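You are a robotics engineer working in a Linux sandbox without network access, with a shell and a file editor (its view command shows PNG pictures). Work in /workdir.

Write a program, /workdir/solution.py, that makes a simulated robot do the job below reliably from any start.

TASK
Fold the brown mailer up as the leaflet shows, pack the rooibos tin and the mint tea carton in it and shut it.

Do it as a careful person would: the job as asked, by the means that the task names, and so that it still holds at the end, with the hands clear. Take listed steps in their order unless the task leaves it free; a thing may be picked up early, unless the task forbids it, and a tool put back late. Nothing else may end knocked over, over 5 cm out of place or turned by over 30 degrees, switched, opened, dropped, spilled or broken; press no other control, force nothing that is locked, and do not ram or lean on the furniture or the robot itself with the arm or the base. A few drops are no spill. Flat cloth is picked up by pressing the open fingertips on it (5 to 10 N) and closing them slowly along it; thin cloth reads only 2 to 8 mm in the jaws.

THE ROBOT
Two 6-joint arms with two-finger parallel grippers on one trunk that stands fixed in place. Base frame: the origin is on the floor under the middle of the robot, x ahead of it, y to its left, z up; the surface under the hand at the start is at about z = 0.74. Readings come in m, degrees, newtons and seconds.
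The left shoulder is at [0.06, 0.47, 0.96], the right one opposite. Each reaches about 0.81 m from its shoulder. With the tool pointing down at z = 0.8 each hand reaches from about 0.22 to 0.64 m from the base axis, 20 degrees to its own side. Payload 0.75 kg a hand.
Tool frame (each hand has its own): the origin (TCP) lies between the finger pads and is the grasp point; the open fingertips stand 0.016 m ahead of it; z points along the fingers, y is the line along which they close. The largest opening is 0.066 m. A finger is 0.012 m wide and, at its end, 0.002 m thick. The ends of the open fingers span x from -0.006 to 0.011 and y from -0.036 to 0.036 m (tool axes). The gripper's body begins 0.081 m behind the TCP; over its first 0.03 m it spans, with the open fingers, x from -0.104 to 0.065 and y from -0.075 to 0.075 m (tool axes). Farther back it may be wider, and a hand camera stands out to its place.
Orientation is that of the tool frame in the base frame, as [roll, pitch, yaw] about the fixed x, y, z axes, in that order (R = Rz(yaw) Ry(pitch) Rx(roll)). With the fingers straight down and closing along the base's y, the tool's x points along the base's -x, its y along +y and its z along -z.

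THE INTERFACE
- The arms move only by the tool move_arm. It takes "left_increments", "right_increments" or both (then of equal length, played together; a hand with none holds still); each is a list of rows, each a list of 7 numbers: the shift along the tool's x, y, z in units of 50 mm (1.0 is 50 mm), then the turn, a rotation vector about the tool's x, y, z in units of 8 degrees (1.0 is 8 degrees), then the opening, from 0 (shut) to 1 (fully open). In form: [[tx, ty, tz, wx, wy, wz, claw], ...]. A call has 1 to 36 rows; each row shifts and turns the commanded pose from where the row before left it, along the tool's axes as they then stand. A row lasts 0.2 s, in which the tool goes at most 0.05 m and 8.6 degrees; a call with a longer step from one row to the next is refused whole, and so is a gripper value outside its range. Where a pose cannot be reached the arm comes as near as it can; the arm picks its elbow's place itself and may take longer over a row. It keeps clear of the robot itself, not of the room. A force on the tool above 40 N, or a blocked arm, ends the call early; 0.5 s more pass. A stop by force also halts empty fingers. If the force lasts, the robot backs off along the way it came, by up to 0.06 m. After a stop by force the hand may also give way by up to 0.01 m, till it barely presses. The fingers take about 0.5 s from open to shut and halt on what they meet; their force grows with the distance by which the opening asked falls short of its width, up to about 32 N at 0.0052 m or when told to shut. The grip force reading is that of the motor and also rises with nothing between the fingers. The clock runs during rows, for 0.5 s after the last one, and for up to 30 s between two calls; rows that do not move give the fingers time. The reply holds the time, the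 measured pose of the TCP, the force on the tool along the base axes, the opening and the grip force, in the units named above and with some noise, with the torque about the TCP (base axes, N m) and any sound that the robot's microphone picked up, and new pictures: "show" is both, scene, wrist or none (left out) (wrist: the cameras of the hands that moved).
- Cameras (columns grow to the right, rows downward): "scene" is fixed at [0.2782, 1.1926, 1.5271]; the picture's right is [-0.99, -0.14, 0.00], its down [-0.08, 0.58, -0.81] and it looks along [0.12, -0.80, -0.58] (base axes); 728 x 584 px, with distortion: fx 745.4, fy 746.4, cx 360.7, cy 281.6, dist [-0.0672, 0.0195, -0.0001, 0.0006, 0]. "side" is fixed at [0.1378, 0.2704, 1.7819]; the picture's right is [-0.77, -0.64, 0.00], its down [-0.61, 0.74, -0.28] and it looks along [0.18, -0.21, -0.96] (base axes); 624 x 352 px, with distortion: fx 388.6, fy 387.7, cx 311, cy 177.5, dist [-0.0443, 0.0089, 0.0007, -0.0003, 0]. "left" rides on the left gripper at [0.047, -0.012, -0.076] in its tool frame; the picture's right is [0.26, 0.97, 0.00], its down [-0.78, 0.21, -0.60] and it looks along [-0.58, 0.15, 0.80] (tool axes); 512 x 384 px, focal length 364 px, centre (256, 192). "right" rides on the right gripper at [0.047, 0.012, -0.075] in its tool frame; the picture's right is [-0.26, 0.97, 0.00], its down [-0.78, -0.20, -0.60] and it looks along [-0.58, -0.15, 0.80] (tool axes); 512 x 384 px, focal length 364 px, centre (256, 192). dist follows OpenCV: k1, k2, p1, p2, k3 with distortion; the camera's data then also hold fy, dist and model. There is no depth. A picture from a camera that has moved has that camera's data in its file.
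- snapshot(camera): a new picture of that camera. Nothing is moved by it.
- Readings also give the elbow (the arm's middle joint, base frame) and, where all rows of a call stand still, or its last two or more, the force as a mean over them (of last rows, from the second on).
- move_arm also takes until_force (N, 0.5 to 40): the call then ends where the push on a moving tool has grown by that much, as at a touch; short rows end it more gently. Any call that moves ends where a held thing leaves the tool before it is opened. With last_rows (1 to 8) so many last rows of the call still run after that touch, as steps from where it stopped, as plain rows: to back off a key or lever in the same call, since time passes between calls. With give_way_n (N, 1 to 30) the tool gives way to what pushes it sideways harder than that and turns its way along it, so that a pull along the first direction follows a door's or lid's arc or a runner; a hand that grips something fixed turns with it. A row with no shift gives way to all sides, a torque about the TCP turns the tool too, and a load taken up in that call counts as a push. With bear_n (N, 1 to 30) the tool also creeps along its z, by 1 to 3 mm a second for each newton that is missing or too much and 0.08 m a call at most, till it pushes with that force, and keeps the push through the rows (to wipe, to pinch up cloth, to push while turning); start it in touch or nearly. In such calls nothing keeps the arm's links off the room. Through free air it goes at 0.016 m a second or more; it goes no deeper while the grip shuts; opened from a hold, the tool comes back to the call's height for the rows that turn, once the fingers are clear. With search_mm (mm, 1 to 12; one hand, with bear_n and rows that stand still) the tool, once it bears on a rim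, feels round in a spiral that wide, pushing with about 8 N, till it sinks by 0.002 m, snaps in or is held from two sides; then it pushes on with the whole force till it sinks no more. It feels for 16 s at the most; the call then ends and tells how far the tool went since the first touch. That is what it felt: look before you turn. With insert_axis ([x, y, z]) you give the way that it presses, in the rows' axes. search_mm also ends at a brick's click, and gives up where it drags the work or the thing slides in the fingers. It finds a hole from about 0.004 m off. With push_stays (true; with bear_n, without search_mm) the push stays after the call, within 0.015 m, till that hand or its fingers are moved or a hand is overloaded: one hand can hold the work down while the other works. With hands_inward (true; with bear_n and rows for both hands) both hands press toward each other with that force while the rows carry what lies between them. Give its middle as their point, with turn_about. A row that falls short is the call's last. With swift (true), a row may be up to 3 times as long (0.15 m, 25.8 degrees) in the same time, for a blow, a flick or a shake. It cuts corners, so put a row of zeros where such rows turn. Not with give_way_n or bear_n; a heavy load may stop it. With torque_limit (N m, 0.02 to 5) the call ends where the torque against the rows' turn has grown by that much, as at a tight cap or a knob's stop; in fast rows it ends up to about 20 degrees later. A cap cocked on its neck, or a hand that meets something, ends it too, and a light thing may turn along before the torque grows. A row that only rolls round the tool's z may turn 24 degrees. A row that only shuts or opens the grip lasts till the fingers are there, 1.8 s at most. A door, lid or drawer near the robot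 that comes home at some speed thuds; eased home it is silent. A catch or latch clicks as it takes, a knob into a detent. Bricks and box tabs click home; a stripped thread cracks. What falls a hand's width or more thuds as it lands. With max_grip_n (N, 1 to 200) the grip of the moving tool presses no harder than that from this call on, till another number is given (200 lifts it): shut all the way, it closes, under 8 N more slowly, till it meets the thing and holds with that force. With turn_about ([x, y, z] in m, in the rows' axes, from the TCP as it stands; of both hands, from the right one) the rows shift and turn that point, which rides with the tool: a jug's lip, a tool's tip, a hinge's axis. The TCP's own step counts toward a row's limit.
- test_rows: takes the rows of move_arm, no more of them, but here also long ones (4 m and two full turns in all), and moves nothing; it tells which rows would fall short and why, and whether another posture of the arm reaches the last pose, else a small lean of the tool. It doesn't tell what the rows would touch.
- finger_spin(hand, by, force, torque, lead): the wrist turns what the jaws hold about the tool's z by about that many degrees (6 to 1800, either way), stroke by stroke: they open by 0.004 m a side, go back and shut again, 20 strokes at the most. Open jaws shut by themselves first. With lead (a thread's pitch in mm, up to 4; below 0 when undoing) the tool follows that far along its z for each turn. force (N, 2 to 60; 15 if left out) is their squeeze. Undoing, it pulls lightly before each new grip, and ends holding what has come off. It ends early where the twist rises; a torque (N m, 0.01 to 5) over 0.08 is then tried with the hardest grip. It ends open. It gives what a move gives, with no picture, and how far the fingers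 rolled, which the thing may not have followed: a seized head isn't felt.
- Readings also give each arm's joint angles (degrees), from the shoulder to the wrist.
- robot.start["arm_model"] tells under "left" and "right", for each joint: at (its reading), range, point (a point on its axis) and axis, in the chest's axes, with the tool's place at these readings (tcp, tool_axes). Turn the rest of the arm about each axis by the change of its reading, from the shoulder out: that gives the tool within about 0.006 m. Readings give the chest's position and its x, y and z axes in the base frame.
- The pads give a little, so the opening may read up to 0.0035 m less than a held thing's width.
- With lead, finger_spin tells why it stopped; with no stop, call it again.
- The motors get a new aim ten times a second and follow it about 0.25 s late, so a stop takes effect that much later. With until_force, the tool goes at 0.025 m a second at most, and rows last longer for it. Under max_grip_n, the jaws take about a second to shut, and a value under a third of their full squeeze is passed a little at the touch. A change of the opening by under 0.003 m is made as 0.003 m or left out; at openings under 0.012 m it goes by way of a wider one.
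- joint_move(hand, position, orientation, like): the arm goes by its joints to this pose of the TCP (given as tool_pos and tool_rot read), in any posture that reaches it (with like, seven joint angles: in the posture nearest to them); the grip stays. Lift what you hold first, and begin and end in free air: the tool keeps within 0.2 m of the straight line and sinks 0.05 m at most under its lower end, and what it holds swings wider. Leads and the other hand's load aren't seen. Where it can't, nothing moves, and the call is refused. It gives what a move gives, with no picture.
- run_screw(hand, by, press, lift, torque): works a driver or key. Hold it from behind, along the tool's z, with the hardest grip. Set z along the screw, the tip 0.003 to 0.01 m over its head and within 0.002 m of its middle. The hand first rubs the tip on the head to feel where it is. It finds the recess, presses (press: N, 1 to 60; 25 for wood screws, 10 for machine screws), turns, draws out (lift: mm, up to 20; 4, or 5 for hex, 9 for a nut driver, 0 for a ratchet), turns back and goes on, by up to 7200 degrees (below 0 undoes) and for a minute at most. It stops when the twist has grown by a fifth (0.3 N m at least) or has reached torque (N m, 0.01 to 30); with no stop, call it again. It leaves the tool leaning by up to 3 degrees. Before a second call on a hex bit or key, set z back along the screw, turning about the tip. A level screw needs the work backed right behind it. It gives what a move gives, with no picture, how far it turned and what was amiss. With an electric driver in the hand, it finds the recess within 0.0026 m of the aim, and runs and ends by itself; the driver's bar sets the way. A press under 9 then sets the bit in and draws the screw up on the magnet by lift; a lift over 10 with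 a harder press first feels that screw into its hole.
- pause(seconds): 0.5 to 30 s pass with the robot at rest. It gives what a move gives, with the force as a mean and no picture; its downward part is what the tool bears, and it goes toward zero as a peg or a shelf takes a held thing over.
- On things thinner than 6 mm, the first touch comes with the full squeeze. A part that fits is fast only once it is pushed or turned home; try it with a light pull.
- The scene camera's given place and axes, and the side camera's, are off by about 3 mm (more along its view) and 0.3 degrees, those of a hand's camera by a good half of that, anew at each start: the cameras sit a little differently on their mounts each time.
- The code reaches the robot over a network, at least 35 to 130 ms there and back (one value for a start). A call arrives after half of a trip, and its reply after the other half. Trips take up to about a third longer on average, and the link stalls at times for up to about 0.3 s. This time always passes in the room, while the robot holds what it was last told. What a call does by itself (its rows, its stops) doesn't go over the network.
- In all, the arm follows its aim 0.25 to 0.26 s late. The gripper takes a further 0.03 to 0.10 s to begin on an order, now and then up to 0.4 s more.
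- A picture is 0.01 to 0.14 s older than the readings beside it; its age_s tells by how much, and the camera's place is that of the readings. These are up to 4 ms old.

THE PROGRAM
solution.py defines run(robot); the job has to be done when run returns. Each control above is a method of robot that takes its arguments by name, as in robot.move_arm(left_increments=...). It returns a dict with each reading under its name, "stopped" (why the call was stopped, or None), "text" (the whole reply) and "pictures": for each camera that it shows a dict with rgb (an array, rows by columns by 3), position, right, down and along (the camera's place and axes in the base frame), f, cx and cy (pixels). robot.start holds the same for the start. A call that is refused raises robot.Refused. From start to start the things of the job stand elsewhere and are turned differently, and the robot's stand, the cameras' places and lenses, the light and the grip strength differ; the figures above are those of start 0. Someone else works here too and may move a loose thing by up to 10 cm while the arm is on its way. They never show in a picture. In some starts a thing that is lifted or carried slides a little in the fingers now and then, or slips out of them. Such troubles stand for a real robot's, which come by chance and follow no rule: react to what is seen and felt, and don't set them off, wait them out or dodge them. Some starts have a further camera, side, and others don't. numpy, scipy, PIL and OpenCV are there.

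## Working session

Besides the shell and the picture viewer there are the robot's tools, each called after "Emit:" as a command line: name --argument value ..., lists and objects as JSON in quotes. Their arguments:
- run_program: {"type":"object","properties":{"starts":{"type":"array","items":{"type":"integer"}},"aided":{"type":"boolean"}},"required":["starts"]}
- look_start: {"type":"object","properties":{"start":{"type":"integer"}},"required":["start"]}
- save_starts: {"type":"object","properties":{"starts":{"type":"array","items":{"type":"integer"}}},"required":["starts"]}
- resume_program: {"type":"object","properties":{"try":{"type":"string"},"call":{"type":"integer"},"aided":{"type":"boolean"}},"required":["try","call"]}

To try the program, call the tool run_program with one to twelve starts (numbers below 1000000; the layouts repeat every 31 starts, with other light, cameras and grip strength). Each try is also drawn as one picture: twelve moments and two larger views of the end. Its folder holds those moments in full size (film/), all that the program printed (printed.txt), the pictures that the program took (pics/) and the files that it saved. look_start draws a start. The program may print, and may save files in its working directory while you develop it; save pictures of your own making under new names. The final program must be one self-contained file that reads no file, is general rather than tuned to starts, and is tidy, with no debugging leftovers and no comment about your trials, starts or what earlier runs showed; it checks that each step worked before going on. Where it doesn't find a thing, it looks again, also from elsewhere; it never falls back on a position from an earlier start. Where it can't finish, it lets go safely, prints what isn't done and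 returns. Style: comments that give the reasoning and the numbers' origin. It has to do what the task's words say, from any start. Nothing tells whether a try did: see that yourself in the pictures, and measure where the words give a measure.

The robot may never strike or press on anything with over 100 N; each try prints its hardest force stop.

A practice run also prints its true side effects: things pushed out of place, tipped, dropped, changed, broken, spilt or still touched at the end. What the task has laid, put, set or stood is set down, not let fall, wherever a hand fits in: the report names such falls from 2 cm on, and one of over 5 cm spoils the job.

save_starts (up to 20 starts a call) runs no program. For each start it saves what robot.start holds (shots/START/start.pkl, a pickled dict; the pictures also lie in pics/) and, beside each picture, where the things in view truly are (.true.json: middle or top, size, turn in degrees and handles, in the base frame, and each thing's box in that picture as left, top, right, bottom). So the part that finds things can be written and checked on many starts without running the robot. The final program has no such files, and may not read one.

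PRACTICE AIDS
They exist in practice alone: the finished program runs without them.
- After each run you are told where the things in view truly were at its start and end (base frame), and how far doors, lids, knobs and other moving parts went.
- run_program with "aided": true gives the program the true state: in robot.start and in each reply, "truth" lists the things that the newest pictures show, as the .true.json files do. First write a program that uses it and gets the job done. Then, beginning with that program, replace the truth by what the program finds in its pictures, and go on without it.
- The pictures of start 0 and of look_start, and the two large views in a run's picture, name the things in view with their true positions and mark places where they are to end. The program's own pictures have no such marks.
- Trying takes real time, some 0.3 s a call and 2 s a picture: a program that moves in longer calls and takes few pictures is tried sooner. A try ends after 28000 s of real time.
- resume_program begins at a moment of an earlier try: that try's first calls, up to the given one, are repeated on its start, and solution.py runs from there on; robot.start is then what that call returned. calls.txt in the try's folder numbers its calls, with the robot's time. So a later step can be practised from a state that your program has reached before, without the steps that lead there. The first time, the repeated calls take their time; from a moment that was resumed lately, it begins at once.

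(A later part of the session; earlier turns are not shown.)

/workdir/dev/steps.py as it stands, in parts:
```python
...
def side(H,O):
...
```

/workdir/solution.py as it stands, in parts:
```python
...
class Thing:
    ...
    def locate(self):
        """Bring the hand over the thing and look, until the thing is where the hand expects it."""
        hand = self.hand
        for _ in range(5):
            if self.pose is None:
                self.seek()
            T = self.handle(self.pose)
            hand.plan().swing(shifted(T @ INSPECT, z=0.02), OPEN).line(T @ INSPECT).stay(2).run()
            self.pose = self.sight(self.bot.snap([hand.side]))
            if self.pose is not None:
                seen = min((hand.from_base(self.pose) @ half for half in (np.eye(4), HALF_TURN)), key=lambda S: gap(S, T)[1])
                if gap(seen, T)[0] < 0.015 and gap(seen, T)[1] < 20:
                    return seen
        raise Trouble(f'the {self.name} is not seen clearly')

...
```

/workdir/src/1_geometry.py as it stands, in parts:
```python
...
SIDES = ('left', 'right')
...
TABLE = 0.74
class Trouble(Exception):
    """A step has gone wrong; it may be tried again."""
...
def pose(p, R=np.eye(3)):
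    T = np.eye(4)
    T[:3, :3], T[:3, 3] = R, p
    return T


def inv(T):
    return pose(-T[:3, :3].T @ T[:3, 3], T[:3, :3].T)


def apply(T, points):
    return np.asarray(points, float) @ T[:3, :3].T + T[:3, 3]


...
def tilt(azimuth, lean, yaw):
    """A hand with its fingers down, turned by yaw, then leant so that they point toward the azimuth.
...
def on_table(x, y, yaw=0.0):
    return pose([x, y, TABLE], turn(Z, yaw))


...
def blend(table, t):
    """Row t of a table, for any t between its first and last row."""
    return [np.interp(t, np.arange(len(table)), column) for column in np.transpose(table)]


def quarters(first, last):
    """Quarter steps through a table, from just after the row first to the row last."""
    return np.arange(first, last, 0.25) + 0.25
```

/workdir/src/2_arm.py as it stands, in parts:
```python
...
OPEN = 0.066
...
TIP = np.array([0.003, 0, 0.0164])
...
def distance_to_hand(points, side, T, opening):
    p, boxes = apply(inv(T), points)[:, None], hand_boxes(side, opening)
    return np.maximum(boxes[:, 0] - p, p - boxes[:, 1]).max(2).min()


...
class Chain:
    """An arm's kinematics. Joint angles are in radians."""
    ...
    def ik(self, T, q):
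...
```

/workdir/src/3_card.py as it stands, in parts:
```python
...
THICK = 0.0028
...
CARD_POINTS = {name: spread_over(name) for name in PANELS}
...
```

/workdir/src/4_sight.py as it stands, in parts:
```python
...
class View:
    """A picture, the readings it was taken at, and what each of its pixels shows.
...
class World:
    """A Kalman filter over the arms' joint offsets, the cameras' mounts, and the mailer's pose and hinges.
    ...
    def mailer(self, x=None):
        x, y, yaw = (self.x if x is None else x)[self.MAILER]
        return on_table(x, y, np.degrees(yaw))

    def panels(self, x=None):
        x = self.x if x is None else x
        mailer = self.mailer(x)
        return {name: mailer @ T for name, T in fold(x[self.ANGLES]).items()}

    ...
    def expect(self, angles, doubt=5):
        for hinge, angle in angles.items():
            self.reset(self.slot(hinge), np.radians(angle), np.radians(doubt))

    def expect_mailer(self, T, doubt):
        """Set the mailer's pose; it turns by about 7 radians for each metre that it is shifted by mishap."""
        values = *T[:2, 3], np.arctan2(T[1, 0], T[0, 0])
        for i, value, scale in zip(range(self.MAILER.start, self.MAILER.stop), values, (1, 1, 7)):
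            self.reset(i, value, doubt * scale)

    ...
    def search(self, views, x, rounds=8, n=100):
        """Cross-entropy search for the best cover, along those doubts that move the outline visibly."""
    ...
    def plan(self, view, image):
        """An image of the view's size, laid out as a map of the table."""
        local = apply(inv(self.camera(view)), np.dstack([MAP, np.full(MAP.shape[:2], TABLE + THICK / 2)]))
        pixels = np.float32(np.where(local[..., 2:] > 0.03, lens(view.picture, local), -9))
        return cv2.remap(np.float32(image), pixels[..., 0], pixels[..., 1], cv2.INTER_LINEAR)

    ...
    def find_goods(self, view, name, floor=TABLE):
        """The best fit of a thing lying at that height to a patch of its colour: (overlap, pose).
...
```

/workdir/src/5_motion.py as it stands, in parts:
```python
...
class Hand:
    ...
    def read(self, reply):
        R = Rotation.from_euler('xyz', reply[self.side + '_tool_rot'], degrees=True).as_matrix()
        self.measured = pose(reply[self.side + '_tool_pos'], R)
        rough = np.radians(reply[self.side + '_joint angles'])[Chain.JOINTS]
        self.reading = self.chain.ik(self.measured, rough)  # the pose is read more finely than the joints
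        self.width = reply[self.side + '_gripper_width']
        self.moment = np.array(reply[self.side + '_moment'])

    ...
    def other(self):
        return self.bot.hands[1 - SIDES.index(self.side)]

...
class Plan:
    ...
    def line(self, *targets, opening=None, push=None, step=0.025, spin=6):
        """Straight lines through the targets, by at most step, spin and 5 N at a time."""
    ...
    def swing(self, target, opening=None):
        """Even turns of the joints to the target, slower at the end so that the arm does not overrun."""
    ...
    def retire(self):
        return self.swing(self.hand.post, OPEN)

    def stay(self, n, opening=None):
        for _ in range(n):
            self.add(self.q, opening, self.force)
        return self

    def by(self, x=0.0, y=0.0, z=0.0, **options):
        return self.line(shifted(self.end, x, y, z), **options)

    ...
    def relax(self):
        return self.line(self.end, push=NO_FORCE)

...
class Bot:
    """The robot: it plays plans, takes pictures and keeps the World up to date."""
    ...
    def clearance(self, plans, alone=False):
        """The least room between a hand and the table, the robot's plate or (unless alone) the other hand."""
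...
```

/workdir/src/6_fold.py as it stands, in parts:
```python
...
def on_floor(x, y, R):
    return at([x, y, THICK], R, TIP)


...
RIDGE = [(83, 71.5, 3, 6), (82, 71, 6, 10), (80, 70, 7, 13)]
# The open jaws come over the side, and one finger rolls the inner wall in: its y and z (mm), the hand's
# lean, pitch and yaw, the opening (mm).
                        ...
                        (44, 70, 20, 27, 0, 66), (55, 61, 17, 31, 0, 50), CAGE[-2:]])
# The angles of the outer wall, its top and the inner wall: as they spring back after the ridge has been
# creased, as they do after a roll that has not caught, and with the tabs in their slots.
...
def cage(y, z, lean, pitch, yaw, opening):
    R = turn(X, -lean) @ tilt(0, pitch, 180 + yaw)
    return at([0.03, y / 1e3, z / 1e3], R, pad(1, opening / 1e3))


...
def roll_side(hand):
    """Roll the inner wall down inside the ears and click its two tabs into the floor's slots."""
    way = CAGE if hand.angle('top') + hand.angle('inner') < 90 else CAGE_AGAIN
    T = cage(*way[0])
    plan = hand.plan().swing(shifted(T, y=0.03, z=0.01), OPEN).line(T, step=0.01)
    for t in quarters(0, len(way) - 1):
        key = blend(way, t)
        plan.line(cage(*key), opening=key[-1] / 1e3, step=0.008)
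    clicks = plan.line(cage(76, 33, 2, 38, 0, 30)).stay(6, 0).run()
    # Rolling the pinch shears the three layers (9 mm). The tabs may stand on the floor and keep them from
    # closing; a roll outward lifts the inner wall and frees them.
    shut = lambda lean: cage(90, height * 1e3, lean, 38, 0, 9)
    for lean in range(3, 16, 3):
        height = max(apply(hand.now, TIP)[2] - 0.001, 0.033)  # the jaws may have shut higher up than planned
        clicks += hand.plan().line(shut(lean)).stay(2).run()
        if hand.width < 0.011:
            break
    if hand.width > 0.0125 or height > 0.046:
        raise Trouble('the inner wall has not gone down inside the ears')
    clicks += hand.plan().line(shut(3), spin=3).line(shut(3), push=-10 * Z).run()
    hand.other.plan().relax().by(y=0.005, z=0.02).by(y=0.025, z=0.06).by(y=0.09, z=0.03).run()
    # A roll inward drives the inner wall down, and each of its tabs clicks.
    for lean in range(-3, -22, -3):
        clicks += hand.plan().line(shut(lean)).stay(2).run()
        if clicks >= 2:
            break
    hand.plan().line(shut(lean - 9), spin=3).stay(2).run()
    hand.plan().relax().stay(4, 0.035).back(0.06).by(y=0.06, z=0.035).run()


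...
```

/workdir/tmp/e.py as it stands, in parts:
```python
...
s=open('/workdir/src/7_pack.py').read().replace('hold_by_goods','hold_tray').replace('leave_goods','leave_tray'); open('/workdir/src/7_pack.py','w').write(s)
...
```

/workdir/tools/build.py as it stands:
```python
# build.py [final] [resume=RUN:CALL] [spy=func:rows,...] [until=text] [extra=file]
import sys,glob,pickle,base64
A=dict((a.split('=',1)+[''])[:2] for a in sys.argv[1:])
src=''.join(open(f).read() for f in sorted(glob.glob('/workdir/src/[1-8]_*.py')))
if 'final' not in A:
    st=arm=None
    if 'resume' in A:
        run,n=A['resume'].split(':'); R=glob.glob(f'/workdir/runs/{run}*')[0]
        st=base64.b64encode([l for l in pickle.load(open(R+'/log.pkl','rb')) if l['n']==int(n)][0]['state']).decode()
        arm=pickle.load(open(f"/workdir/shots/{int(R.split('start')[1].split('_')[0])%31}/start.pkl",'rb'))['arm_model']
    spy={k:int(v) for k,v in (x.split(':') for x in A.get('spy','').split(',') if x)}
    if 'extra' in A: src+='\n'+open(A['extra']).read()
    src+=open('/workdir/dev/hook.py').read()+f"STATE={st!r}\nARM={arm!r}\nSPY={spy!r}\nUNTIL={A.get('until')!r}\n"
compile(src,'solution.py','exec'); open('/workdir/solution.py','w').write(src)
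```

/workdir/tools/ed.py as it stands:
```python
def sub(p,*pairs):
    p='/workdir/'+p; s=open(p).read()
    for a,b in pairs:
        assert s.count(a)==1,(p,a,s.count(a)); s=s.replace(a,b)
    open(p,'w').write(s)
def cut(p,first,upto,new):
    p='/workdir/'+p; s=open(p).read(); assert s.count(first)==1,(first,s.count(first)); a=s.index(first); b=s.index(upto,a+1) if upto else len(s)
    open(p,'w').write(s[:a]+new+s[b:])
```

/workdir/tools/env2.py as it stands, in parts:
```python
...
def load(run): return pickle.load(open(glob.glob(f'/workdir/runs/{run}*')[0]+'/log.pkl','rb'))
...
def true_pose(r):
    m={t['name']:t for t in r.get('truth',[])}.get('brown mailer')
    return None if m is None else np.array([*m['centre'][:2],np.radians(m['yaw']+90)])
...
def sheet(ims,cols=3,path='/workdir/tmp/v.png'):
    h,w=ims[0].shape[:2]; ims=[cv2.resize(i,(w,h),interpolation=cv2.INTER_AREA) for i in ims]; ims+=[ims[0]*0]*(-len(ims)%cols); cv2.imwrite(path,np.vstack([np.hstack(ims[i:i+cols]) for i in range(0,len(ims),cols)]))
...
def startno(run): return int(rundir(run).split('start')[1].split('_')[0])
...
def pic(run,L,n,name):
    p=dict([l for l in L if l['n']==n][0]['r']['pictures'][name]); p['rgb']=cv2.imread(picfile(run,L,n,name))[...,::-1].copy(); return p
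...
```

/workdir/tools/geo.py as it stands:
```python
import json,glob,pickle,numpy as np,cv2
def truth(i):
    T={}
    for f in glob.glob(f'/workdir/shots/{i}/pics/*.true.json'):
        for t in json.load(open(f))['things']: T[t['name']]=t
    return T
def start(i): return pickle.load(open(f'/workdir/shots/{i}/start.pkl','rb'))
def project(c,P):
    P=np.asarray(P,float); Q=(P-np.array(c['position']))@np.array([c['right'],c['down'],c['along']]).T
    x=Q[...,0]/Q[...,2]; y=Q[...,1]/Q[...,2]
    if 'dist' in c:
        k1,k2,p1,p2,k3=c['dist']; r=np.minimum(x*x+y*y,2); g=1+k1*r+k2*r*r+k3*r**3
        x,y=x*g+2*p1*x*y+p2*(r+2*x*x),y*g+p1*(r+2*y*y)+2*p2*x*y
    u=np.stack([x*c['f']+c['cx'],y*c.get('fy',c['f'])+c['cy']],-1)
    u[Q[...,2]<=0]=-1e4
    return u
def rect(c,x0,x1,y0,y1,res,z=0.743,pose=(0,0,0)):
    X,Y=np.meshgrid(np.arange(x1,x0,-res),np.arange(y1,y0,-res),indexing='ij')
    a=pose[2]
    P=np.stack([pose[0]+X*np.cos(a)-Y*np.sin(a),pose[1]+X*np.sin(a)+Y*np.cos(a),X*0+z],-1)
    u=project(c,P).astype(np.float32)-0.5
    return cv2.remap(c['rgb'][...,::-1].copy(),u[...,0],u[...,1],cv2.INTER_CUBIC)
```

```bash
cd /workdir && cat > tmp/t.py <<'EOF'
exec(open('/workdir/tools/env2.py').read())
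ims=[]
for run in ('085_start4','085_start1','085_start9','085_start8'):
    L=load(run); tints=[l for l in L if 'looks' in l][-1]['looks'][0]['tints']
    l=[l for l in L if l['control']=='snapshot' and l['tag'].startswith('pack') and 'right' in l['r']['pictures']][0]
    prev=[e for e in L if e['n']==l['n']-1][0]['r']
    W=World(start(startno(run))); W.x=l['x']
    R=Rotation.from_euler('xyz',prev['right_tool_rot'],degrees=True).as_matrix()
    q=W.chain['right'].ik(pose(prev['right_tool_pos'],R),np.radians(prev['right_joint angles'])[Chain.JOINTS])
    v=View('right',pic(run,L,l['n'],'right'),dict(tints),q,prev['right_gripper_width'])
    o,T=W.find_goods(v,'mint tea carton',TABLE+THICK); print(run,o,None if T is None else (inv(W.mailer())@T)[:3,3])
    im=v.picture['rgb'][...,::-1].copy(); m=im.copy(); m[v.goods['mint tea carton']]=(255,0,255); ims+=[im,m]
sheet([cv2.resize(i,None,fx=.75,fy=.75) for i in ims],4)
EOF
python3 tmp/t.py
```

```text
085_start4 0.44544706532926664 [ 0.003 -0.033  0.003]Traceback (most recent call last):
  File "/workdir/tmp/t.py", line 5, in <module>
    l=[l for l in L if l['control']=='snapshot' and l['tag'].startswith('pack') and 'right' in l['r']['pictures']][0]
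      ~~~~~~~~~~~~~~~~~~~~~~~~~~~~~~~~~~~~~~~~~~~~~~~~~~~~~~~~~~~~~~~~~~~~~~~~~~~~~~~~~~~~~~~~~~~~~~~~~~~~~~~~~~~~^^^
IndexError: list index out of range
```

View /workdir/tmp/v.png

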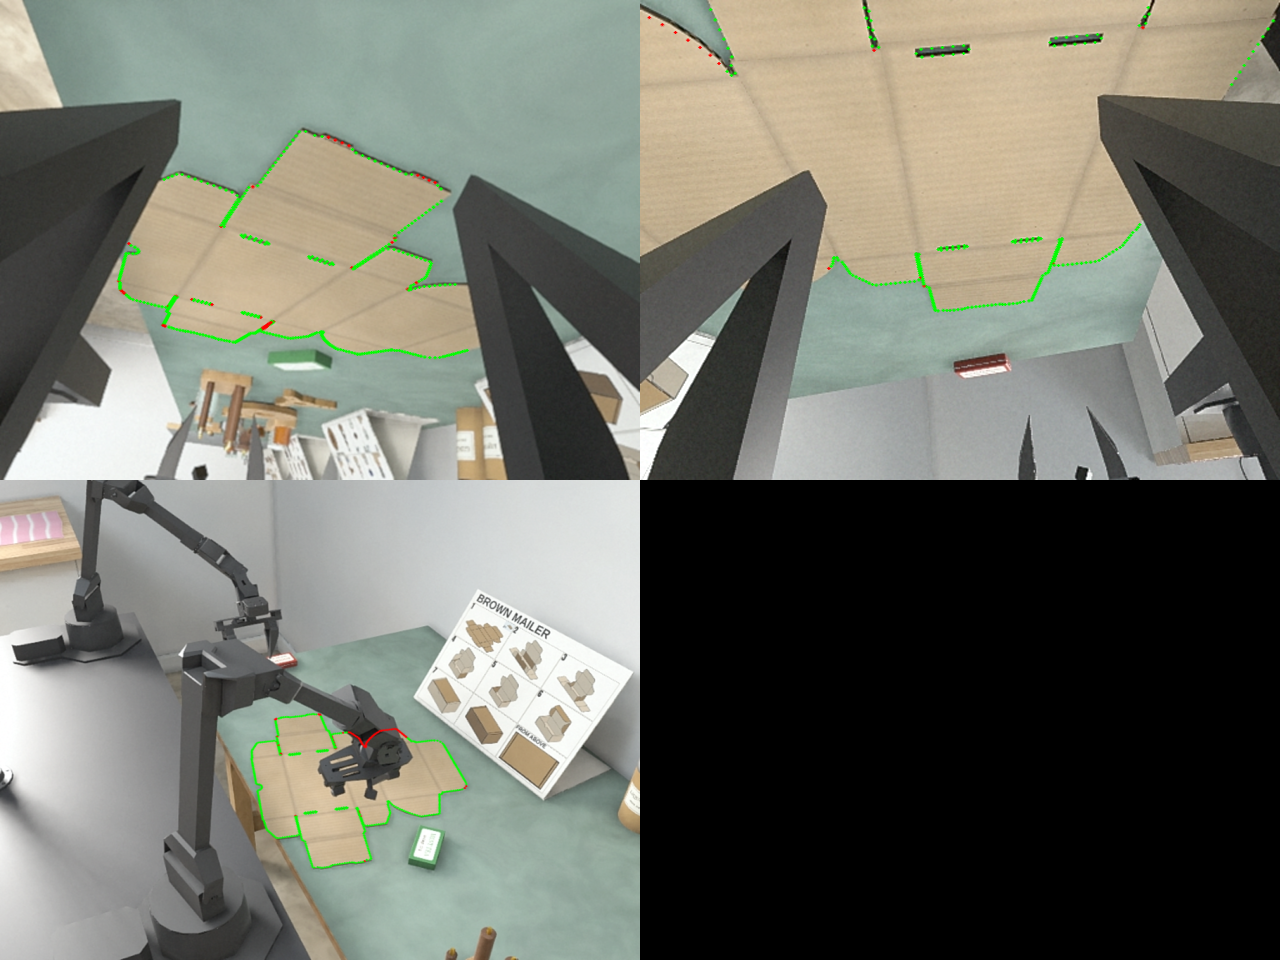

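```bash
cd /workdir && sed -i "s/l\['tag'\].startswith('pack') and 'right' in l\['r'\]\['pictures'\]/'pack' in l['tag'] and 'right' in l['r']['pictures'] and 'watch' not in l['tag']/" tmp/t.py && python3 - <<'EOF'
exec(open('/workdir/tools/env2.py').read())
for run in ('085_start1','085_start9','085_start8'):
    L=load(run); print([(l['n'],l['tag'],list(l['r']['pictures'])) for l in L if l['control']=='snapshot' and 'pack' in l['tag']][:3])
EOF
sed -n '/== pack the mint/,$p' runs/085_start9/out.txt | cut -c1-150 | head -22;  sed -n '/== pack the mint/,$p' runs/085_start8/out.txt | cut -c1-150 | head -32
```

```text
[]
[(300, 'pack', ['left']), (316, 'pack', ['right'])]
[(290, 'pack', ['left']), (306, 'pack', ['right']), (327, 'pack', ['right'])]
== pack the mint tea carton from #305 t=802
#306 locate<take r 49 331 109 w65.6
#308 take<move r 77 328 19 w65.6
#309 take<move r 80 327 22 e 2 -3 2 w44.7 | mint(457 -321 2 1)
#310 carry<move r -41 155 116 w44.7 | mint(342 -157 97 -176)
#311 carry<move r -5 31 87 e 2 -1 4 w44.7 | mint(370 -30 70 -176)
#312 carry<set_down r -5 34 22 w44.7 | mint(370 -33 4 -176)
#313 set_down<move r -1 29 28 e 4 -3 5 w53.4
#314 set_down<move r -5 30 56 w53.4
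#315 pack r -15 33 116 e 1 1 3 w53.4
#317 pack r -41 138 113 w53.4
#318 watch l 18 248 122 w66.0 r -18 248 121 w66.0
  look ok le+ri+sc mis 0.00 1s box(366 2 4) err(1 1 -0)
== pack the mint tea carton from #321 t=836
#326 locate<take r 53 19 126 e 5 -1 15 w66.0 | rooi(355 77 3 -158) mint(382 16 3 -156) box(366 46 23) Rwing=-4 lid=3 back=90
#332 seek<locate l -46 300 204 w66.0 r -87 297 200 w66.0 | box(364 45 22) Rwing=-1
#333 seek<locate l -46 300 204 e 1 -2 4 w66.0 r -87 297 200 w66.0
#338 seek<locate l 72 294 201 w66.0 r 36 305 200 w66.0
#343 seek<locate l -38 450 201 w66.0 r -96 445 197 w66.0
trouble: the left hand cannot reach [0.42 0.45 0.94]
#348 withdraw l -37 449 200 w66.0 r -96 445 198 w66.0
#349 withdraw l 15 248 122 w66.0
== pack the mint tea carton from #295 t=794
#296 locate<take r -147 313 108 w65.6
#298 take<move r -113 316 21 w65.6
#299 take<move r -114 313 21 w44.7
#300 carry<move r -41 154 115 w44.7 | mint(337 -156 94 -176)
#301 carry<move r -6 35 86 w44.7 | mint(364 -34 65 -176)
#302 carry<set_down r -4 35 24 e 0 3 1 w44.7 | mint(366 -35 3 -176)
#303 set_down<move r -1 34 26 e 4 2 3 w53.4
#304 set_down<move r -4 33 54 w53.4
#305 pack r -15 33 118 e 1 1 5 w53.4
#307 pack r -41 144 114 e -0 4 1 w53.4
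#308 watch l 18 247 117 w66.0 r -17 250 122 w66.0
  look ok le+ri+sc mis 0.00 1s box(365 3 4) err(2 1 -0)
== pack the mint tea carton from #311 t=828
#316 locate<take r 27 49 112 w66.0 | rooi(363 40 3 -172) mint(373 -27 3 -172) box(368 9 9)
#318 locate<take r 31 29 111 w66.0 | mint(377 -28 3 -170) box(371 8 10)
#320 take<move r 5 31 24 e -0 0 4 w65.8 | rooi(364 36 3 -170) mint(378 -32 3 -169) box(370 4 11)
#321 take<move r 8 31 22 w44.8 | mint(378 -28 3 -170)
#322 carry<move r -4 33 84 w44.8 | rooi(369 13 3 -170) mint(367 -32 65 -176) box(374 -23 9)
#323 carry<set_down r 1 31 36 e 5 -1 13 w45.3 | mint(372 -30 19 -175)
#324 set_down<move r 3 28 39 e 8 -4 16 w53.0 | rooi(371 20 3 -172) mint(373 -30 3 -170)
#325 set_down<move r -5 31 57 e -0 -1 3 w53.0
#326 pack r -16 34 114 w53.0
#328 pack r -39 139 114 w53.0
#329 watch l 14 247 119 w66.0 r -17 250 121 w66.0
  look ok le+ri+sc mis 0.00 1s box(376 -22 9) err(2 1 0)
  look ok le+ri+sc mis 0.00 1s box(376 -22 9) err(2 1 0)
== fold the tuck flap from #332 t=860
#333 hold_tray<square_tray r -20 2 60 e 3 2 0 w66.0
#334 hold<hold_tray r -18 2 37 w66.0
#335 drag<square_tray r -21 -31 68 w66.0 | rooi(368 49 3 179) mint(366 -6 3 179) box(369 -12 5)
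#336 square_tray<crease_tuck r -0 250 121 w66.0
```

```bash
cd /workdir && sed -i "s/('085_start4','085_start1','085_start9','085_start8')/('085_start4','085_start9','085_start8')/" tmp/t.py && python3 tmp/t.py; ls -la runs/085_start1 | head; python3 - <<'EOF'
exec(open('/workdir/tools/env2.py').read())
L=load('085_start1'); print(len(L),L[-1]['n'])
EOF
```

```text
085_start4 0.44544706532926664 [ 0.003 -0.033  0.003]
085_start9 0.2128606342335018 [ 0.005 -0.042  0.003]
085_start8 0.25131714440971686 [-0.042 -0.039  0.003]
total 5092
drwxr-xr-x  4 agent agent    4096 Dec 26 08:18 .
drwxr-xr-x 99 agent agent    4096 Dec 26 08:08 ..
-rw-r--r--  1 agent agent    7675 Jan  1  1970 calls.txt
drwxr-xr-x  2 agent agent    4096 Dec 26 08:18 film
-rw-r--r--  1 agent agent 1196658 Jan  1  1970 film.png
-rw-r--r--  1 agent agent 3845677 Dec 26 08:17 log.pkl
-rw-r--r--  1 agent agent   16438 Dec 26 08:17 out.txt
drwxr-xr-x  2 agent agent   16384 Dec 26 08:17 pics
-rw-r--r--  1 agent agent       0 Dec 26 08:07 printed.txt
268 268
```

View /workdir/tmp/v.png

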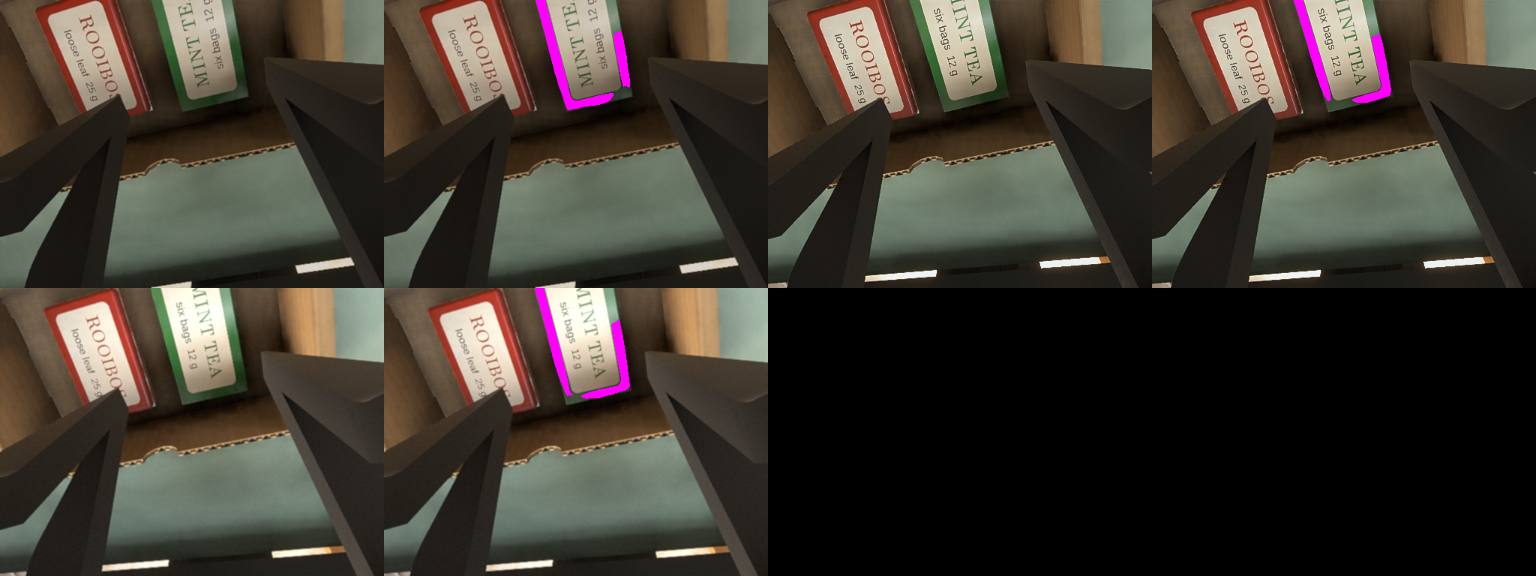

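```bash
cd /workdir && cat > tools/rolls.py <<'EOF'
# rolls.py RUNPREFIX : one line per roll: (w, top/inner, TCP z) after each call
exec(open('/workdir/tools/env2.py').read())
for R in sorted(sum((glob.glob(f'/workdir/runs/{a}*') for a in sys.argv[1:]),[])):
    run=R.split('/')[-1]; line=None; A={}
    for t in open(R+'/out.txt'):
        for k,v in re.findall(r'\b([LR](?:top|inner|bear|fear))=(-?\d+)(?:/(-?\d+))?',t) and [(k,b or a) for k,a,b in re.findall(r'\b([LR](?:top|inner|bear|fear))=(-?\d+)(?:/(-?\d+))?',t) if b or 'look' not in t]: A[k]=v
        if t.startswith('==') and line: print(line); line=None
        if t.startswith('== roll'): s=t.split()[3][0]; line=f"{run[:3]}/{run[9:]} {s} #{t.split('#')[1].split()[0]}:"; S=s.upper(); last=''
        if line and t.startswith('#') and 'stand_side' in t and re.search(r'outer=9',t): line+=f" ridge {A.get(S+'top')}/{A.get(S+'inner')};"
        m=line and 'roll_side' in t and re.search(rf' {s} (-?\d+) (-?\d+) (-?\d+)( e \S+ \S+ \S+)? w([\d.]+)',t)
        if m and float(m[5])!=35 and int(m[3])<100:
            ears=max(int(A.get(S+'bear',0)),int(A.get(S+'fear',0))); now=f"{A.get(S+'top')}/{A.get(S+'inner')}"
            if now!=last or 'click' in t: line+=f" z{m[3]} w{float(m[5]):.0f} {now}"+(f' e{ears}' if ears>100 else '')+' CLICK'*t.count('click')+','
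            last=now
        if line and 'trouble' in t: line+=' TROUBLE '+t[9:30]
    if line: print(line)
EOF
python3 tools/rolls.py 083 085 | cut -c1-230 | grep -v ':$'
```

```text
083/12 r #172: ridge 85/20; z66 w52 72/37 e116, z41 w8 72/108, z41 w9 75/105, z41 w9 78/102, z41 w10 78/102 CLICK CLICK, z43 w14 81/100,
083/12 l #208: ridge 76/25; z67 w51 79/30, z47 w19 98/62, z49 w13 76/95, z49 w9 69/110, z49 w9 72/110, TROUBLE stopped in row 3 (lef
083/12 l #232: z85 w46 56/60, TROUBLE stopped in row 5 (lef
083/12 l #242: z68 w52 52/63 e115, z68 w33 -15/130 e123, z68 w28 -15/132 e119, z68 w25 -18/135 e116, z68 w23 -18/138 e114, z67 w11 15/138, z64 w9 50/126, z63 w8 56/122, z63 w9 59/120,
083/12 l #265: z74 w48 112/6 e141, z43 w0 89/77 e118, TROUBLE the left hand has not
083/12 l #277: TROUBLE the outer wall has no
083/26 r #180: ridge 83/12; z66 w51 79/25 e113, z43 w33 79/70, z47 w8 70/110, z47 w8 74/106, z46 w9 77/104, z46 w10 80/101 CLICK CLICK,
083/26 l #216: ridge 76/20; z68 w51 81/28, z49 w18 98/62, z50 w15 85/81, z51 w11 72/102, z51 w10 69/111, z50 w9 76/104, z50 w8 79/101 CLICK CLICK,
083/7 r #176: ridge 70/24; z68 w47 74/34 e101, z48 w18 98/63, z51 w12 73/100, z50 w9 73/108, z50 w8 76/104, z50 w8 80/100 CLICK CLICK,
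083/7 l #210: ridge 76/21; z68 w52 77/34 e106, z47 w19 98/63, z49 w11 72/102, z49 w9 72/108, z49 w8 76/105, z49 w8 80/100 CLICK CLICK,
085/0 r #186: ridge 72/28; z69 w51 74/36 e111, z47 w19 98/63, z50 w12 73/99, z50 w9 71/109, z50 w9 74/107, z50 w9 79/101, z50 w9 79/101 CLICK CLICK,
085/0 l #231: TROUBLE the side flap has not
085/0 l #251: ridge 86/11; z70 w51 90/16 e101, z61 w10 36/131, z61 w9 44/128, TROUBLE the inner wall has no
085/0 l #281: z63 w57 -17/132, z57 w60 -2/119 e107, z59 w59 -4/119, TROUBLE the inner wall has no
085/0 l #305: z67 w46 17/98, z46 w8 56/123, z45 w8 60/119, z44 w12 63/117,
085/0 l #334: TROUBLE the right hand cannot
085/1 r #173: ridge 72/23; z65 w51 72/36 e116, z46 w19 98/63, z47 w14 80/89, z48 w10 70/107, z48 w8 70/110, z47 w9 74/107, z47 w10 77/103, z47 w11 82/99 CLICK CLICK, z45 w15 90/91,
085/1 l #210: ridge 70/26; z68 w51 76/32, z49 w18 98/62, z50 w14 84/83, z51 w11 72/101, z51 w10 69/111, z51 w9 76/104, z51 w9 81/100 CLICK CLICK, z50 w11 91/89,
085/10 r #183: ridge 76/19; z68 w51 79/29 e113, z55 w9 56/122, z55 w8 58/122, z55 w8 58/120, z55 w8 61/117, z54 w9 66/114, z54 w10 68/112, z53 w12 70/112, z53 w13 70/109, z50 w19 72/109,
085/10 r #222: z52 w45 43/87, z43 w8 61/118, z43 w8 63/115, z43 w9 66/115, z41 w13 66/113, z41 w17 68/113,
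085/10 r #241: TROUBLE the left hand cannot 
085/10 r #249: TROUBLE the left hand cannot 
085/10 r #257: TROUBLE the left hand cannot 
085/4 r #158: ridge 76/20; z68 w52 74/33 e112, z46 w8 74/108, z46 w8 71/108, z46 w8 74/105, z45 w9 78/102, z45 w10 78/102 CLICK CLICK,
085/4 l #193: ridge 85/19; z67 w52 80/30, z46 w19 98/62, z48 w12 74/98, z49 w9 74/106, z49 w9 76/104, z48 w9 79/101 CLICK CLICK,
085/6 r #201: ridge 75/19; z68 w51 84/22 e110, z64 w30 -0/122 e110, z63 w10 34/132, TROUBLE the inner wall has no
085/6 r #233: z56 w45 31/95, z44 w8 58/122, z43 w8 61/119, z43 w10 63/117, z44 w21 65/115,
085/6 r #252: z58 w48 28/90, z47 w33 40/106, z44 w8 58/122, z43 w8 61/119, z43 w10 63/117, z43 w16 65/115,
085/6 r #280: z54 w45 37/89, z44 w8 58/121, z44 w8 61/118, z43 w9 63/116, z43 w12 66/116, z42 w14 66/114, z44 w21 68/114,
085/6 r #315: z54 w45 37/90, z44 w8 58/121, z44 w8 61/118, z43 w10 64/116, z44 w16 66/114,
085/8 r #168: ridge 74/21; z69 w51 78/28 e109, z49 w18 98/62, z50 w16 88/77, z51 w13 76/94, z52 w11 71/104, z52 w11 68/111, z52 w13 62/113, TROUBLE the inner wall has no
085/8 r #204: z58 w47 53/69, z46 w9 70/109, z46 w9 77/103, z45 w9 80/100 CLICK CLICK,
085/8 l #218: ridge 86/24; z65 w51 76/35, z45 w20 98/62, z45 w18 90/74, z46 w14 78/92, z46 w12 72/102, z46 w12 69/110, z47 w13 63/112, TROUBLE the inner wall has no
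085/8 l #244: z51 w45 61/67, z42 w9 72/108, z42 w9 79/102, z41 w9 79/102 CLICK CLICK,
085/9 r #183: ridge 68/26; z68 w51 76/29, z48 w33 94/44, z48 w18 99/61, z49 w17 93/69, z50 w14 80/89, z50 w12 74/98, z50 w12 69/109, z51 w13 65/109, TROUBLE the inner wall has no
085/9 r #220: z54 w44 58/64, z46 w13 73/98, z47 w10 70/109, z46 w9 78/102, z45 w9 78/102 CLICK CLICK,
085/9 l #234: ridge 69/25; z70 w52 78/30, z49 w19 98/62, z51 w16 86/79, z52 w12 74/98, z52 w11 70/106, z52 w11 67/112, z52 w13 60/115, TROUBLE the inner wall has no
085/9 l #260: z55 w44 60/68, z48 w9 69/110, z48 w9 73/107, z47 w9 80/101 CLICK CLICK,
```

```bash
cd /workdir && python3 tools/build.py resume=085_start6:201 "until=roll the left" spy=roll_side:3 && sed -i 's/for _ in range(5):\n                if not done/XX/' solution.py && python3 - <<'EOF'
s=open('/workdir/solution.py').read()
s=s.replace("            for _ in range(5):\n                if not done():","            for _ in range(1):\n                if not done():")
open('/workdir/solution.py','w').write(s)
s=open('/workdir/tools/build.py').read()
s=s.replace("    if 'extra' in A:","    if 'tries' in A: src=src.replace('            for _ in range(5):\\n                if not done():','            for _ in range(%s):\\n                if not done():'%A['tries'])\n    if 'extra' in A:")
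open('/workdir/tools/build.py','w').write(s)
EOF
grep -c "range(1):" solution.py
```

```text
1
```

Emit:
resume_program --try "runs/085_start6" --call 201 --aided true

```text
start 6: the program ran to its end; ended at 610 s after 59 calls; force stops 0; side effects: none; picture: runs/086_start6/film.png
truly, at the start (base frame, m): brown mailer middle [0.307, -0.007, 0.741], turned -73.0 degrees; rooibos tin middle [0.368, 0.352, 0.749], turned 49.0 degrees; brown mailer inside top [0.31, -0.006, 0.743], turned -73.0 degrees; mint tea carton middle [0.287, -0.315, 0.749], turned 172.0 degrees; brown mailer left lid wing middle [0.441, 0.15, 0.741], turned to 0.0 degrees (shut 90.0, open 0.0); brown mailer left back ear middle [0.354, 0.133, 0.741], turned to 0.0 degrees (shut 90.0, open 0.0); brown mailer left outer wall middle [0.268, 0.117, 0.741], turned to -0.0 degrees (shut 90.0, open 0.0); brown mailer lid middle [0.473, 0.044, 0.741], turned to -0.0 degrees (shut 90.0, open 0.0); brown mailer back wall middle [0.391, 0.019, 0.741], turned to -0.0 degrees (shut 90.0, open 0.0); brown mailer left wall top middle [0.258, 0.15, 0.741], turned to 0.0 degrees (shut 90.0, open 0.0); brown mailer left inner wall middle [0.248, 0.183, 0.741], turned to 0.0 degrees (shut 90.0, open 0.0); brown mailer right outer wall middle [0.345, -0.131, 0.741], turned to -0.0 degrees (shut 90.0, open 0.0); brown mailer right wall top middle [0.355, -0.165, 0.741], turned to 0.0 degrees (shut 90.0, open 0.0); brown mailer right inner wall middle [0.365, -0.197, 0.741], turned to 0.0 degrees (shut 90.0, open 0.0); brown mailer tuck flap middle [0.552, 0.069, 0.741], turned to -0.0 degrees (shut 90.0, open 0.0); brown mailer right front ear middle [0.259, -0.147, 0.741],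 turned to -0.0 degrees (shut 90.0, open 0.0)
truly, at the end (base frame, m): brown mailer middle [0.382, 0.005, 0.741], turned -89.0 degrees; rooibos tin middle [0.362, 0.398, 0.749], turned -180.0 degrees; brown mailer inside top [0.386, 0.005, 0.743], turned -89.0 degrees; mint tea carton middle [0.27, -0.313, 0.749], turned -180.0 degrees; brown mailer left inner wall middle [0.378, 0.204, 0.743], turned to 0.0 degrees (shut 90.0, open 0.0); brown mailer left wall top middle [0.379, 0.17, 0.742], turned to -0.1 degrees (shut 90.0, open 0.0); brown mailer left lid wing middle [0.441, 0.117, 0.86], turned to 1.5 degrees (shut 90.0, open 0.0); brown mailer right lid wing middle [0.446, -0.104, 0.86], turned to -0.2 degrees (shut 90.0, open 0.0); brown mailer left outer wall middle [0.379, 0.135, 0.742], turned to 0.6 degrees (shut 90.0, open 0.0); brown mailer right wall top middle [0.384, -0.09, 0.805], turned to 79.4 degrees (shut 90.0, open 0.0); brown mailer right outer wall middle [0.384, -0.093, 0.773], turned to 89.6 degrees (shut 90.0, open 0.0); brown mailer left back ear middle [0.413, 0.097, 0.773], turned to 98.4 degrees (shut 90.0, open 0.0); brown mailer right front ear middle [0.352, -0.091, 0.773], turned to 89.6 degrees (shut 90.0, open 0.0); brown mailer left front ear middle [0.347, 0.096, 0.773], turned to 98.6 degrees (shut 90.0, open 0.0); brown mailer right inner wall middle [0.384, -0.086, 0.775], turned to 99.9 degrees (shut 90.0, open 0.0); brown mailer right back ear middle [0.417, -0.089, 0.773], turned to 89.6 degrees (shut 90.0, open 0.0)
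truly, parts that move: brown mailer left lid wing turns from 90 (shut) to 0 (open) degrees: 0 at the start, -15.5 to 27.5 on the way, 1.5 at the end; brown mailer left back ear turns from 90 (shut) to 0 (open) degrees: 0 at the start, -27.8 to 172 on the way, 98.4 at the end; brown mailer left outer wall turns from 90 (shut) to 0 (open) degrees: -0 at the start, -0 to 0.6 on the way, 0.6 at the end; brown mailer lid turns from 90 (shut) to 0 (open) degrees: -0 at the start, -6.8 to 4.6 on the way, -0.2 at the end; brown mailer back wall turns from 90 (shut) to 0 (open) degrees: -0 at the start, -0.1 to 147.7 on the way, 87.6 at the end; brown mailer left wall top turns from 90 (shut) to 0 (open) degrees: 0 at the start, -0.1 to 0.5 on the way, -0.1 at the end; brown mailer left inner wall turns from 90 (shut) to 0 (open) degrees: 0 at the start, 0 to 0.2 on the way, 0 at the end; brown mailer right outer wall turns from 90 (shut) to 0 (open) degrees: -0 at the start, -0.1 to 91.1 on the way, 89.6 at the end
```

```bash
cd /workdir && grep -E "stand_side|roll_side" runs/086*/out.txt | sed 's/<side_wall//; s/ [LR]F([^)]*)//g' | cut -c1-130; cat tools/f.py; ls tools
```

```text
#213 stand_side r -14 205 51 w65.5
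#214 pry<stand_side r -17 198 19 e -2 4 -1 w66.0 | box(383 1 0)
#215 pry<stand_side r -15 201 77 w65.5 | Rinner=14 Rtop=6
#217 stand_side r -7 208 69 w0.0 | box(383 3 1) Rinner=29 Rtop=17 Router=12
#218 stand_side r -12 95 78 w62.1 | Rtop=69 Rinner=24 Router=91 Rfear=102
#219 stand_side r -12 158 117 w62.1 | Rinner=17 Rtop=50 Router=51 Rfear=99
#220 stand_side r -8 252 120 w66.0
#223 roll_side r -2 239 114 w66.0
#224 roll_side r 2 223 111 w66.0
#225 roll_side r 7 210 107 w66.0
#226 roll_side r 10 200 103 w66.0
#227 roll_side r 11 184 99 w66.0
#228 roll_side r 12 163 95 w66.0
#229 roll_side r 13 148 92 w66.0 | Rtop=52
#230 roll_side r 15 131 90 w66.0 | Rtop=57 Router=61
#231 roll_side r 19 118 85 w66.0 | Rtop=64 Rinner=20 Router=67
#232 roll_side r 22 108 76 w66.0 | Rtop=74 Rinner=23 Router=71
#233 roll_side r 21 101 68 w66.0 | Rtop=82 Rinner=25 Router=74
#234 roll_side r 20 91 69 w51.3 | Rtop=79 Rinner=29 Rbear=106 Router=78
#235 roll_side r 19 83 65 w46.9 | Rbear=122 Router=86 back=89
#236 roll_side r 20 80 61 w43.9 | Rtop=62 Rinner=49 Rbear=129 Router=90 back=91 lid=-7
#237 roll_side r 20 82 61 w36.0 | Rtop=22 Rinner=98 Rbear=117 Rfear=116 back=89 lid=-1
#238 roll_side r 19 93 47 w8.3 | Rbear=90 Rinner=110 Rtop=70 Rfear=90 front=87 back=87
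#239 roll_side r 19 93 47 w8.3
#240 roll_side r 19 93 47 e 2 1 3 w8.3
#241 roll_side r 18 94 47 w8.5
#242 roll_side r 17 94 46 w8.5
#243 roll_side l -11 46 17 w0.0
#244 roll_side l -5 54 59 w0.0 | box(382 3 1) TILT2
#245 roll_side l -6 94 106 w0.0
#246 roll_side l -7 161 127 w0.0
#247 roll_side r 16 94 46 w8.3 | box(381 2 1) Rinner=107 Rtop=73
#248 roll_side r 17 94 46 w9.0 | Rinner=104 Rtop=76
#249 roll_side r 17 93 46 w9.7 | Rinner=101 Rtop=79
#250 roll_side r 16 93 45 w10.9 ODD {'heard': 'click, click'}
#251 roll_side r 16 92 45 w15.6 | box(381 4 1)
#252 roll_side r 16 92 45 w15.6
#253 roll_side r 19 90 49 w34.7
#254 roll_side r 19 90 50 w34.7
#255 roll_side r -18 75 91 w34.7
#256 roll_side r -21 135 125 w34.7
import pickle,sys,glob
L=pickle.load(open(glob.glob(f'/workdir/runs/{sys.argv[1]}*')[0]+'/log.pkl','rb'))
for l in L:
    r=l['r']
    if int(sys.argv[2])<=l['n']<=int(sys.argv[3]) and 'clock' in r: print(l['n'],r['clock'],*[f"{s[0]} {[round(v*1e3) for v in r[s+'_tool_pos']]} F{[round(v) for v in r[s+'_contact_force']]} M{r[s+'_moment']}" for s in ('left','right') if len(sys.argv)<5 or s[0] in sys.argv[4]],(r['stopped'] or '')[:60])
build.py
clr.py
dry.py
dry2.py
dryall.sh
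ed.py
env.py
env2.py
f.py
geo.py
last.sh
lk.py
mk.py
mont.py
o.sh
pics.py
plot.py
rolls.py
s.sh
```

```bash
cd /workdir && cat > tmp/e.py <<'EOF'
exec(open('/workdir/tools/ed.py').read())
cut('src/6_fold.py',"# The open jaws come over the side, and one finger","# The angles of the outer wall, its top",
"""# The open jaws come over the side. While the outer finger stands the outer wall up, the inner one keeps the
# inner wall just above the ears, which it would drag along; then it rolls that wall in. Rows hold the inner
# finger's y and z (mm), the hand's lean, pitch and yaw, and the opening (mm).
CAGE = np.array([(134, 98, 28, 14, 22, 66), (90, 92, 26, 16, 15, 66), (72, 77, 27, 19, 5, 58), (52, 75, 22, 25, 0, 56),
                 (56, 61, 17, 31, 0, 49), (57, 47, 15, 35, 0, 46), (69, 37, 10, 38, 0, 32)])
# After a roll that has not caught, the inner wall lies level, and the jaws come in lower.
CAGE_AGAIN = np.vstack([(112, 78, 28, 14, 20, 66), (86, 74, 28, 16, 12, 62), CAGE[2:]])
""")
cut('src/6_fold.py',"    clicks = plan.line(cage(76, 33","    hand.other.plan().relax().by(y=0.005",
"""    clicks = plan.line(cage(76, 35, 2, 38, 0, 30)).stay(6, 0).run()
    # Rolling the pinch shears the three layers (9 mm). The tabs mostly stand on the floor and keep them from
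    # closing; a roll outward lifts the inner wall and frees them. The jaws may have shut higher than planned.
    height = max(apply(hand.now, TIP)[2] * 1e3 - 1, 33)
    shut = lambda lean: cage(90, height, lean, 38, 0, 9)
    for lean in range(3, 14, 2):
        clicks += hand.plan().line(shut(lean)).stay(2).run()
        if hand.width < 0.0125:
            break
    clicks += hand.plan().line(shut(3), spin=3).line(shut(3), push=-7 * Z).run()
    if hand.width > 0.0125 or height > 50:
        raise Trouble('the inner wall has not gone down inside the ears')
""")
EOF
python3 tmp/e.py; cat > tmp/t.py <<'EOF'
exec(open('/workdir/tools/env2.py').read())
class R: start=start(12); Refused=KeyError
b=Bot(R); W=b.world
W.expect({'front':88,'back':88,**{f'{s} {e} ear':95 for s in SIDES for e in('front','back')}})
def room(h,q,w,names):
    card=np.vstack([apply(T,CARD_POINTS[n]) for n,T in W.panels().items() if any(k in n for k in names)]); return distance_to_hand(card,h.side,h.true_pose(q),w)*1e3
h=b.left
for x,y,yaw in [(.372,0,0),(.358,0,0),(.382,0,0),(.37,.018,0),(.37,-.018,0),(.37,0,5),(.37,0,-5),(.358,.018,5),(.358,.018,-5),(.382,-.018,5),(.382,-.018,-5)]:
  W.expect_mailer(on_table(x,y,yaw),.001); out=''
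  for way in (CAGE,CAGE_AGAIN):
    try:
        o=h.other; T=on_floor(-0.005,0.042,tilt(-90,14,180)); o.q=o.plan().swing(T).q; o.opening=0
        h.q=h.plan().retire().q; p=h.plan().swing(cage(*way[0]),OPEN); p.steps=[]
        for t in quarters(0,6): k=blend(way,t); p.line(cage(*k),opening=k[-1]/1e3,step=.008)
        Q=np.degrees([s[0] for s in p.steps])
        out+=' | q5 %.0f jump %.0f room %.0f clr %.0f lid %.0f back %.0f'%(abs(Q[:,4]).min(),abs(np.diff(Q,axis=0)).max(),min(h.chain.room(s[0]) for s in p.steps),b.clearance([p])*1e3,min(room(h,q,w,('lid','wing','tuck')) for q,w,_ in p.steps),min(room(h,q,w,('back',)) for q,w,_ in p.steps))
    except Trouble as e: out+=' | '+str(e)
  print(x,y,yaw,out)
EOF
python3 tmp/t.py
```

```text
0.372 0 0  | q5 11 jump 15 room 22 clr 6 lid 8 back 6 | q5 11 jump 15 room 18 clr 6 lid 8 back 6
0.358 0 0  | q5 9 jump 17 room 22 clr 6 lid 8 back 6 | q5 9 jump 17 room 17 clr 6 lid 8 back 6
0.382 0 0  | q5 12 jump 13 room 22 clr 6 lid 8 back 6 | q5 12 jump 13 room 18 clr 6 lid 8 back 6
0.37 0.018 0  | q5 9 jump 17 room 15 clr 6 lid 8 back 6 | q5 9 jump 17 room 10 clr 6 lid 8 back 6
0.37 -0.018 0  | q5 12 jump 13 room 28 clr 6 lid 8 back 6 | q5 12 jump 13 room 25 clr 6 lid 8 back 6
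0.37 0 5  | q5 9 jump 14 room 34 clr 6 lid 8 back 6 | q5 9 jump 14 room 31 clr 6 lid 8 back 6
0.37 0 -5  | q5 12 jump 13 room 14 clr 6 lid 8 back 6 | q5 12 jump 13 room 9 clr 6 lid 8 back 6
0.358 0.018 5  | q5 7 jump 19 room 27 clr 6 lid 8 back 6 | q5 6 jump 19 room 20 clr 6 lid 8 back 6
0.358 0.018 -5  | q5 10 jump 16 room 8 clr 6 lid 8 back 6 | the left hand cannot reach [0.384 0.141 0.812]
0.382 -0.018 5  | q5 12 jump 11 room 32 clr 6 lid 8 back 6 | q5 11 jump 11 room 32 clr 6 lid 8 back 6
0.382 -0.018 -5  | q5 15 jump 10 room 19 clr 6 lid 8 back 6 | q5 15 jump 10 room 16 clr 6 lid 8 back 6
```

```bash
cd /workdir && python3 - <<'EOF'
exec(open('/workdir/tools/env2.py').read())
for R in sorted(glob.glob('/workdir/runs/08[35]*')):
    run=R.split('/')[-1]; L=load(run); x=L[min(60,len(L)-1)]['x']; print(run[9:].rjust(3),np.degrees(x[0:6]).round(1),np.degrees(x[12:18]).round(1))
EOF
for s in 0 6; do awk '/== raise the back/{n++} n==1' runs/085_start$s/out.txt | tail -12 | cut -c1-150; done
```

```text
 12 [-0.   0.1 -0.4  0.5 -0.   0.5] [ 1.3  0.8 -0.7 -3.4  0.2  1.8]
 26 [-0.5  0.3 -0.2  0.5  0.5  1.4] [-0.3 -0.7  1.   2.3 -2.1 -3.1]
 30 [-0.  -0.1 -0.   0.6  0.3 -0. ] [ 0.8 -0.1  0.3 -1.6 -0.6 -0.2]
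  7 [ 1.   0.3 -0.1 -2.2 -0.1  0.9] [-0.1  0.2 -0.5 -0.4  2.1  0.9]
  0 [-1.8  0.  -0.2  2.6  2.3  0.2] [ 0.7 -0.1 -0.1 -0.1 -1.   4.2]
  1 [ 0.1  0.4 -0.7  0.1  0.   3.1] [ 0.7  0.3 -0.2 -1.8 -0.6 -0.9]
 10 [ 0.1  0.4 -0.7  0.1  0.   3.1] [ 0.7  0.3 -0.2 -1.8 -0.6 -0.9]
  3 [ 0.2 -0.2  0.3  0.1 -1.3 -0.7] [-0.2 -0.3  0.5  1.4 -1.5  0.8]
  4 [ 0.3  0.2 -0.2  0.3 -0.3  0.6] [ 0.5 -0.  -0.1 -1.6  0.8 -1.7]
  6 [ 0.8  0.  -0.4 -1.7  2.8  2.9] [ 1.3  0.4 -0.3 -2.8  2.  -2. ]
  8 [-0.9  0.2 -0.3  2.7 -0.4 -0.6] [-0.6 -0.5  0.7  1.7 -1.3  1.7]
  9 [-1.4 -0.1  0.3  3.4 -0.5 -0.8] [-0.7 -0.4  0.2  2.4 -0.5  0.2]
#53 lift_wing<back_wall r 169 35 21 w0.0
#54 pry<lift_wing l 191 109 19 w65.9 LF(-18 21 8)
#55 pry<lift_wing l 192 125 62 w65.9 | Lwing=4
#56 lift_wing<back_wall l 150 164 112 w65.9 r 151 55 79 w0.0
#57 watch<back_wall l 0 252 118 w65.9 r 0 249 119 w65.9
  look ok le+ri+sc mis 0.00 1s box(313 3 -1) err(-1 2 1) Lwing=3
trouble: the wing has not come up
#61 withdraw l -5 250 120 w65.9 r 3 251 119 w65.9
#62 withdraw l -4 251 118 w65.9
#63 withdraw r 7 249 119 w65.9
#64 watch l -4 250 119 w65.9 r 4 249 119 w65.9
  look ok le+ri+sc mis 0.00 1s box(313 3 -1) err(-1 2 1) back=0 Lbear=-0/0 Lwing=3 Rbear=0/0
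#68 lift_wing<back_wall r 168 37 17 w0.0
#69 pry<lift_wing l 190 108 21 w66.0
#70 pry<lift_wing l 189 120 64 w66.0 | Lwing=2
#71 lift_wing<back_wall l 151 161 111 w66.0 r 150 56 78 w0.0 | box(323 2 -4)
#72 watch<back_wall l -10 249 120 w66.0 r 12 250 119 w66.0
  look ok le+ri+sc mis 0.00 1s box(316 1 -4) err(-7 -1 -0) Lwing=2
trouble: the wing has not come up
#76 withdraw l -20 247 120 w66.0 r 16 253 119 w66.0
#77 withdraw l -19 249 118 w66.0
#78 withdraw r 20 249 118 w66.0
#79 watch l -17 249 121 w66.0 r 19 248 119 w66.0
  look ok le+ri+sc mis 0.00 2s box(316 1 -4) err(-7 -1 -0) back=-0 Lbear=-0/0 Lwing=2 Rbear=-0/0
```

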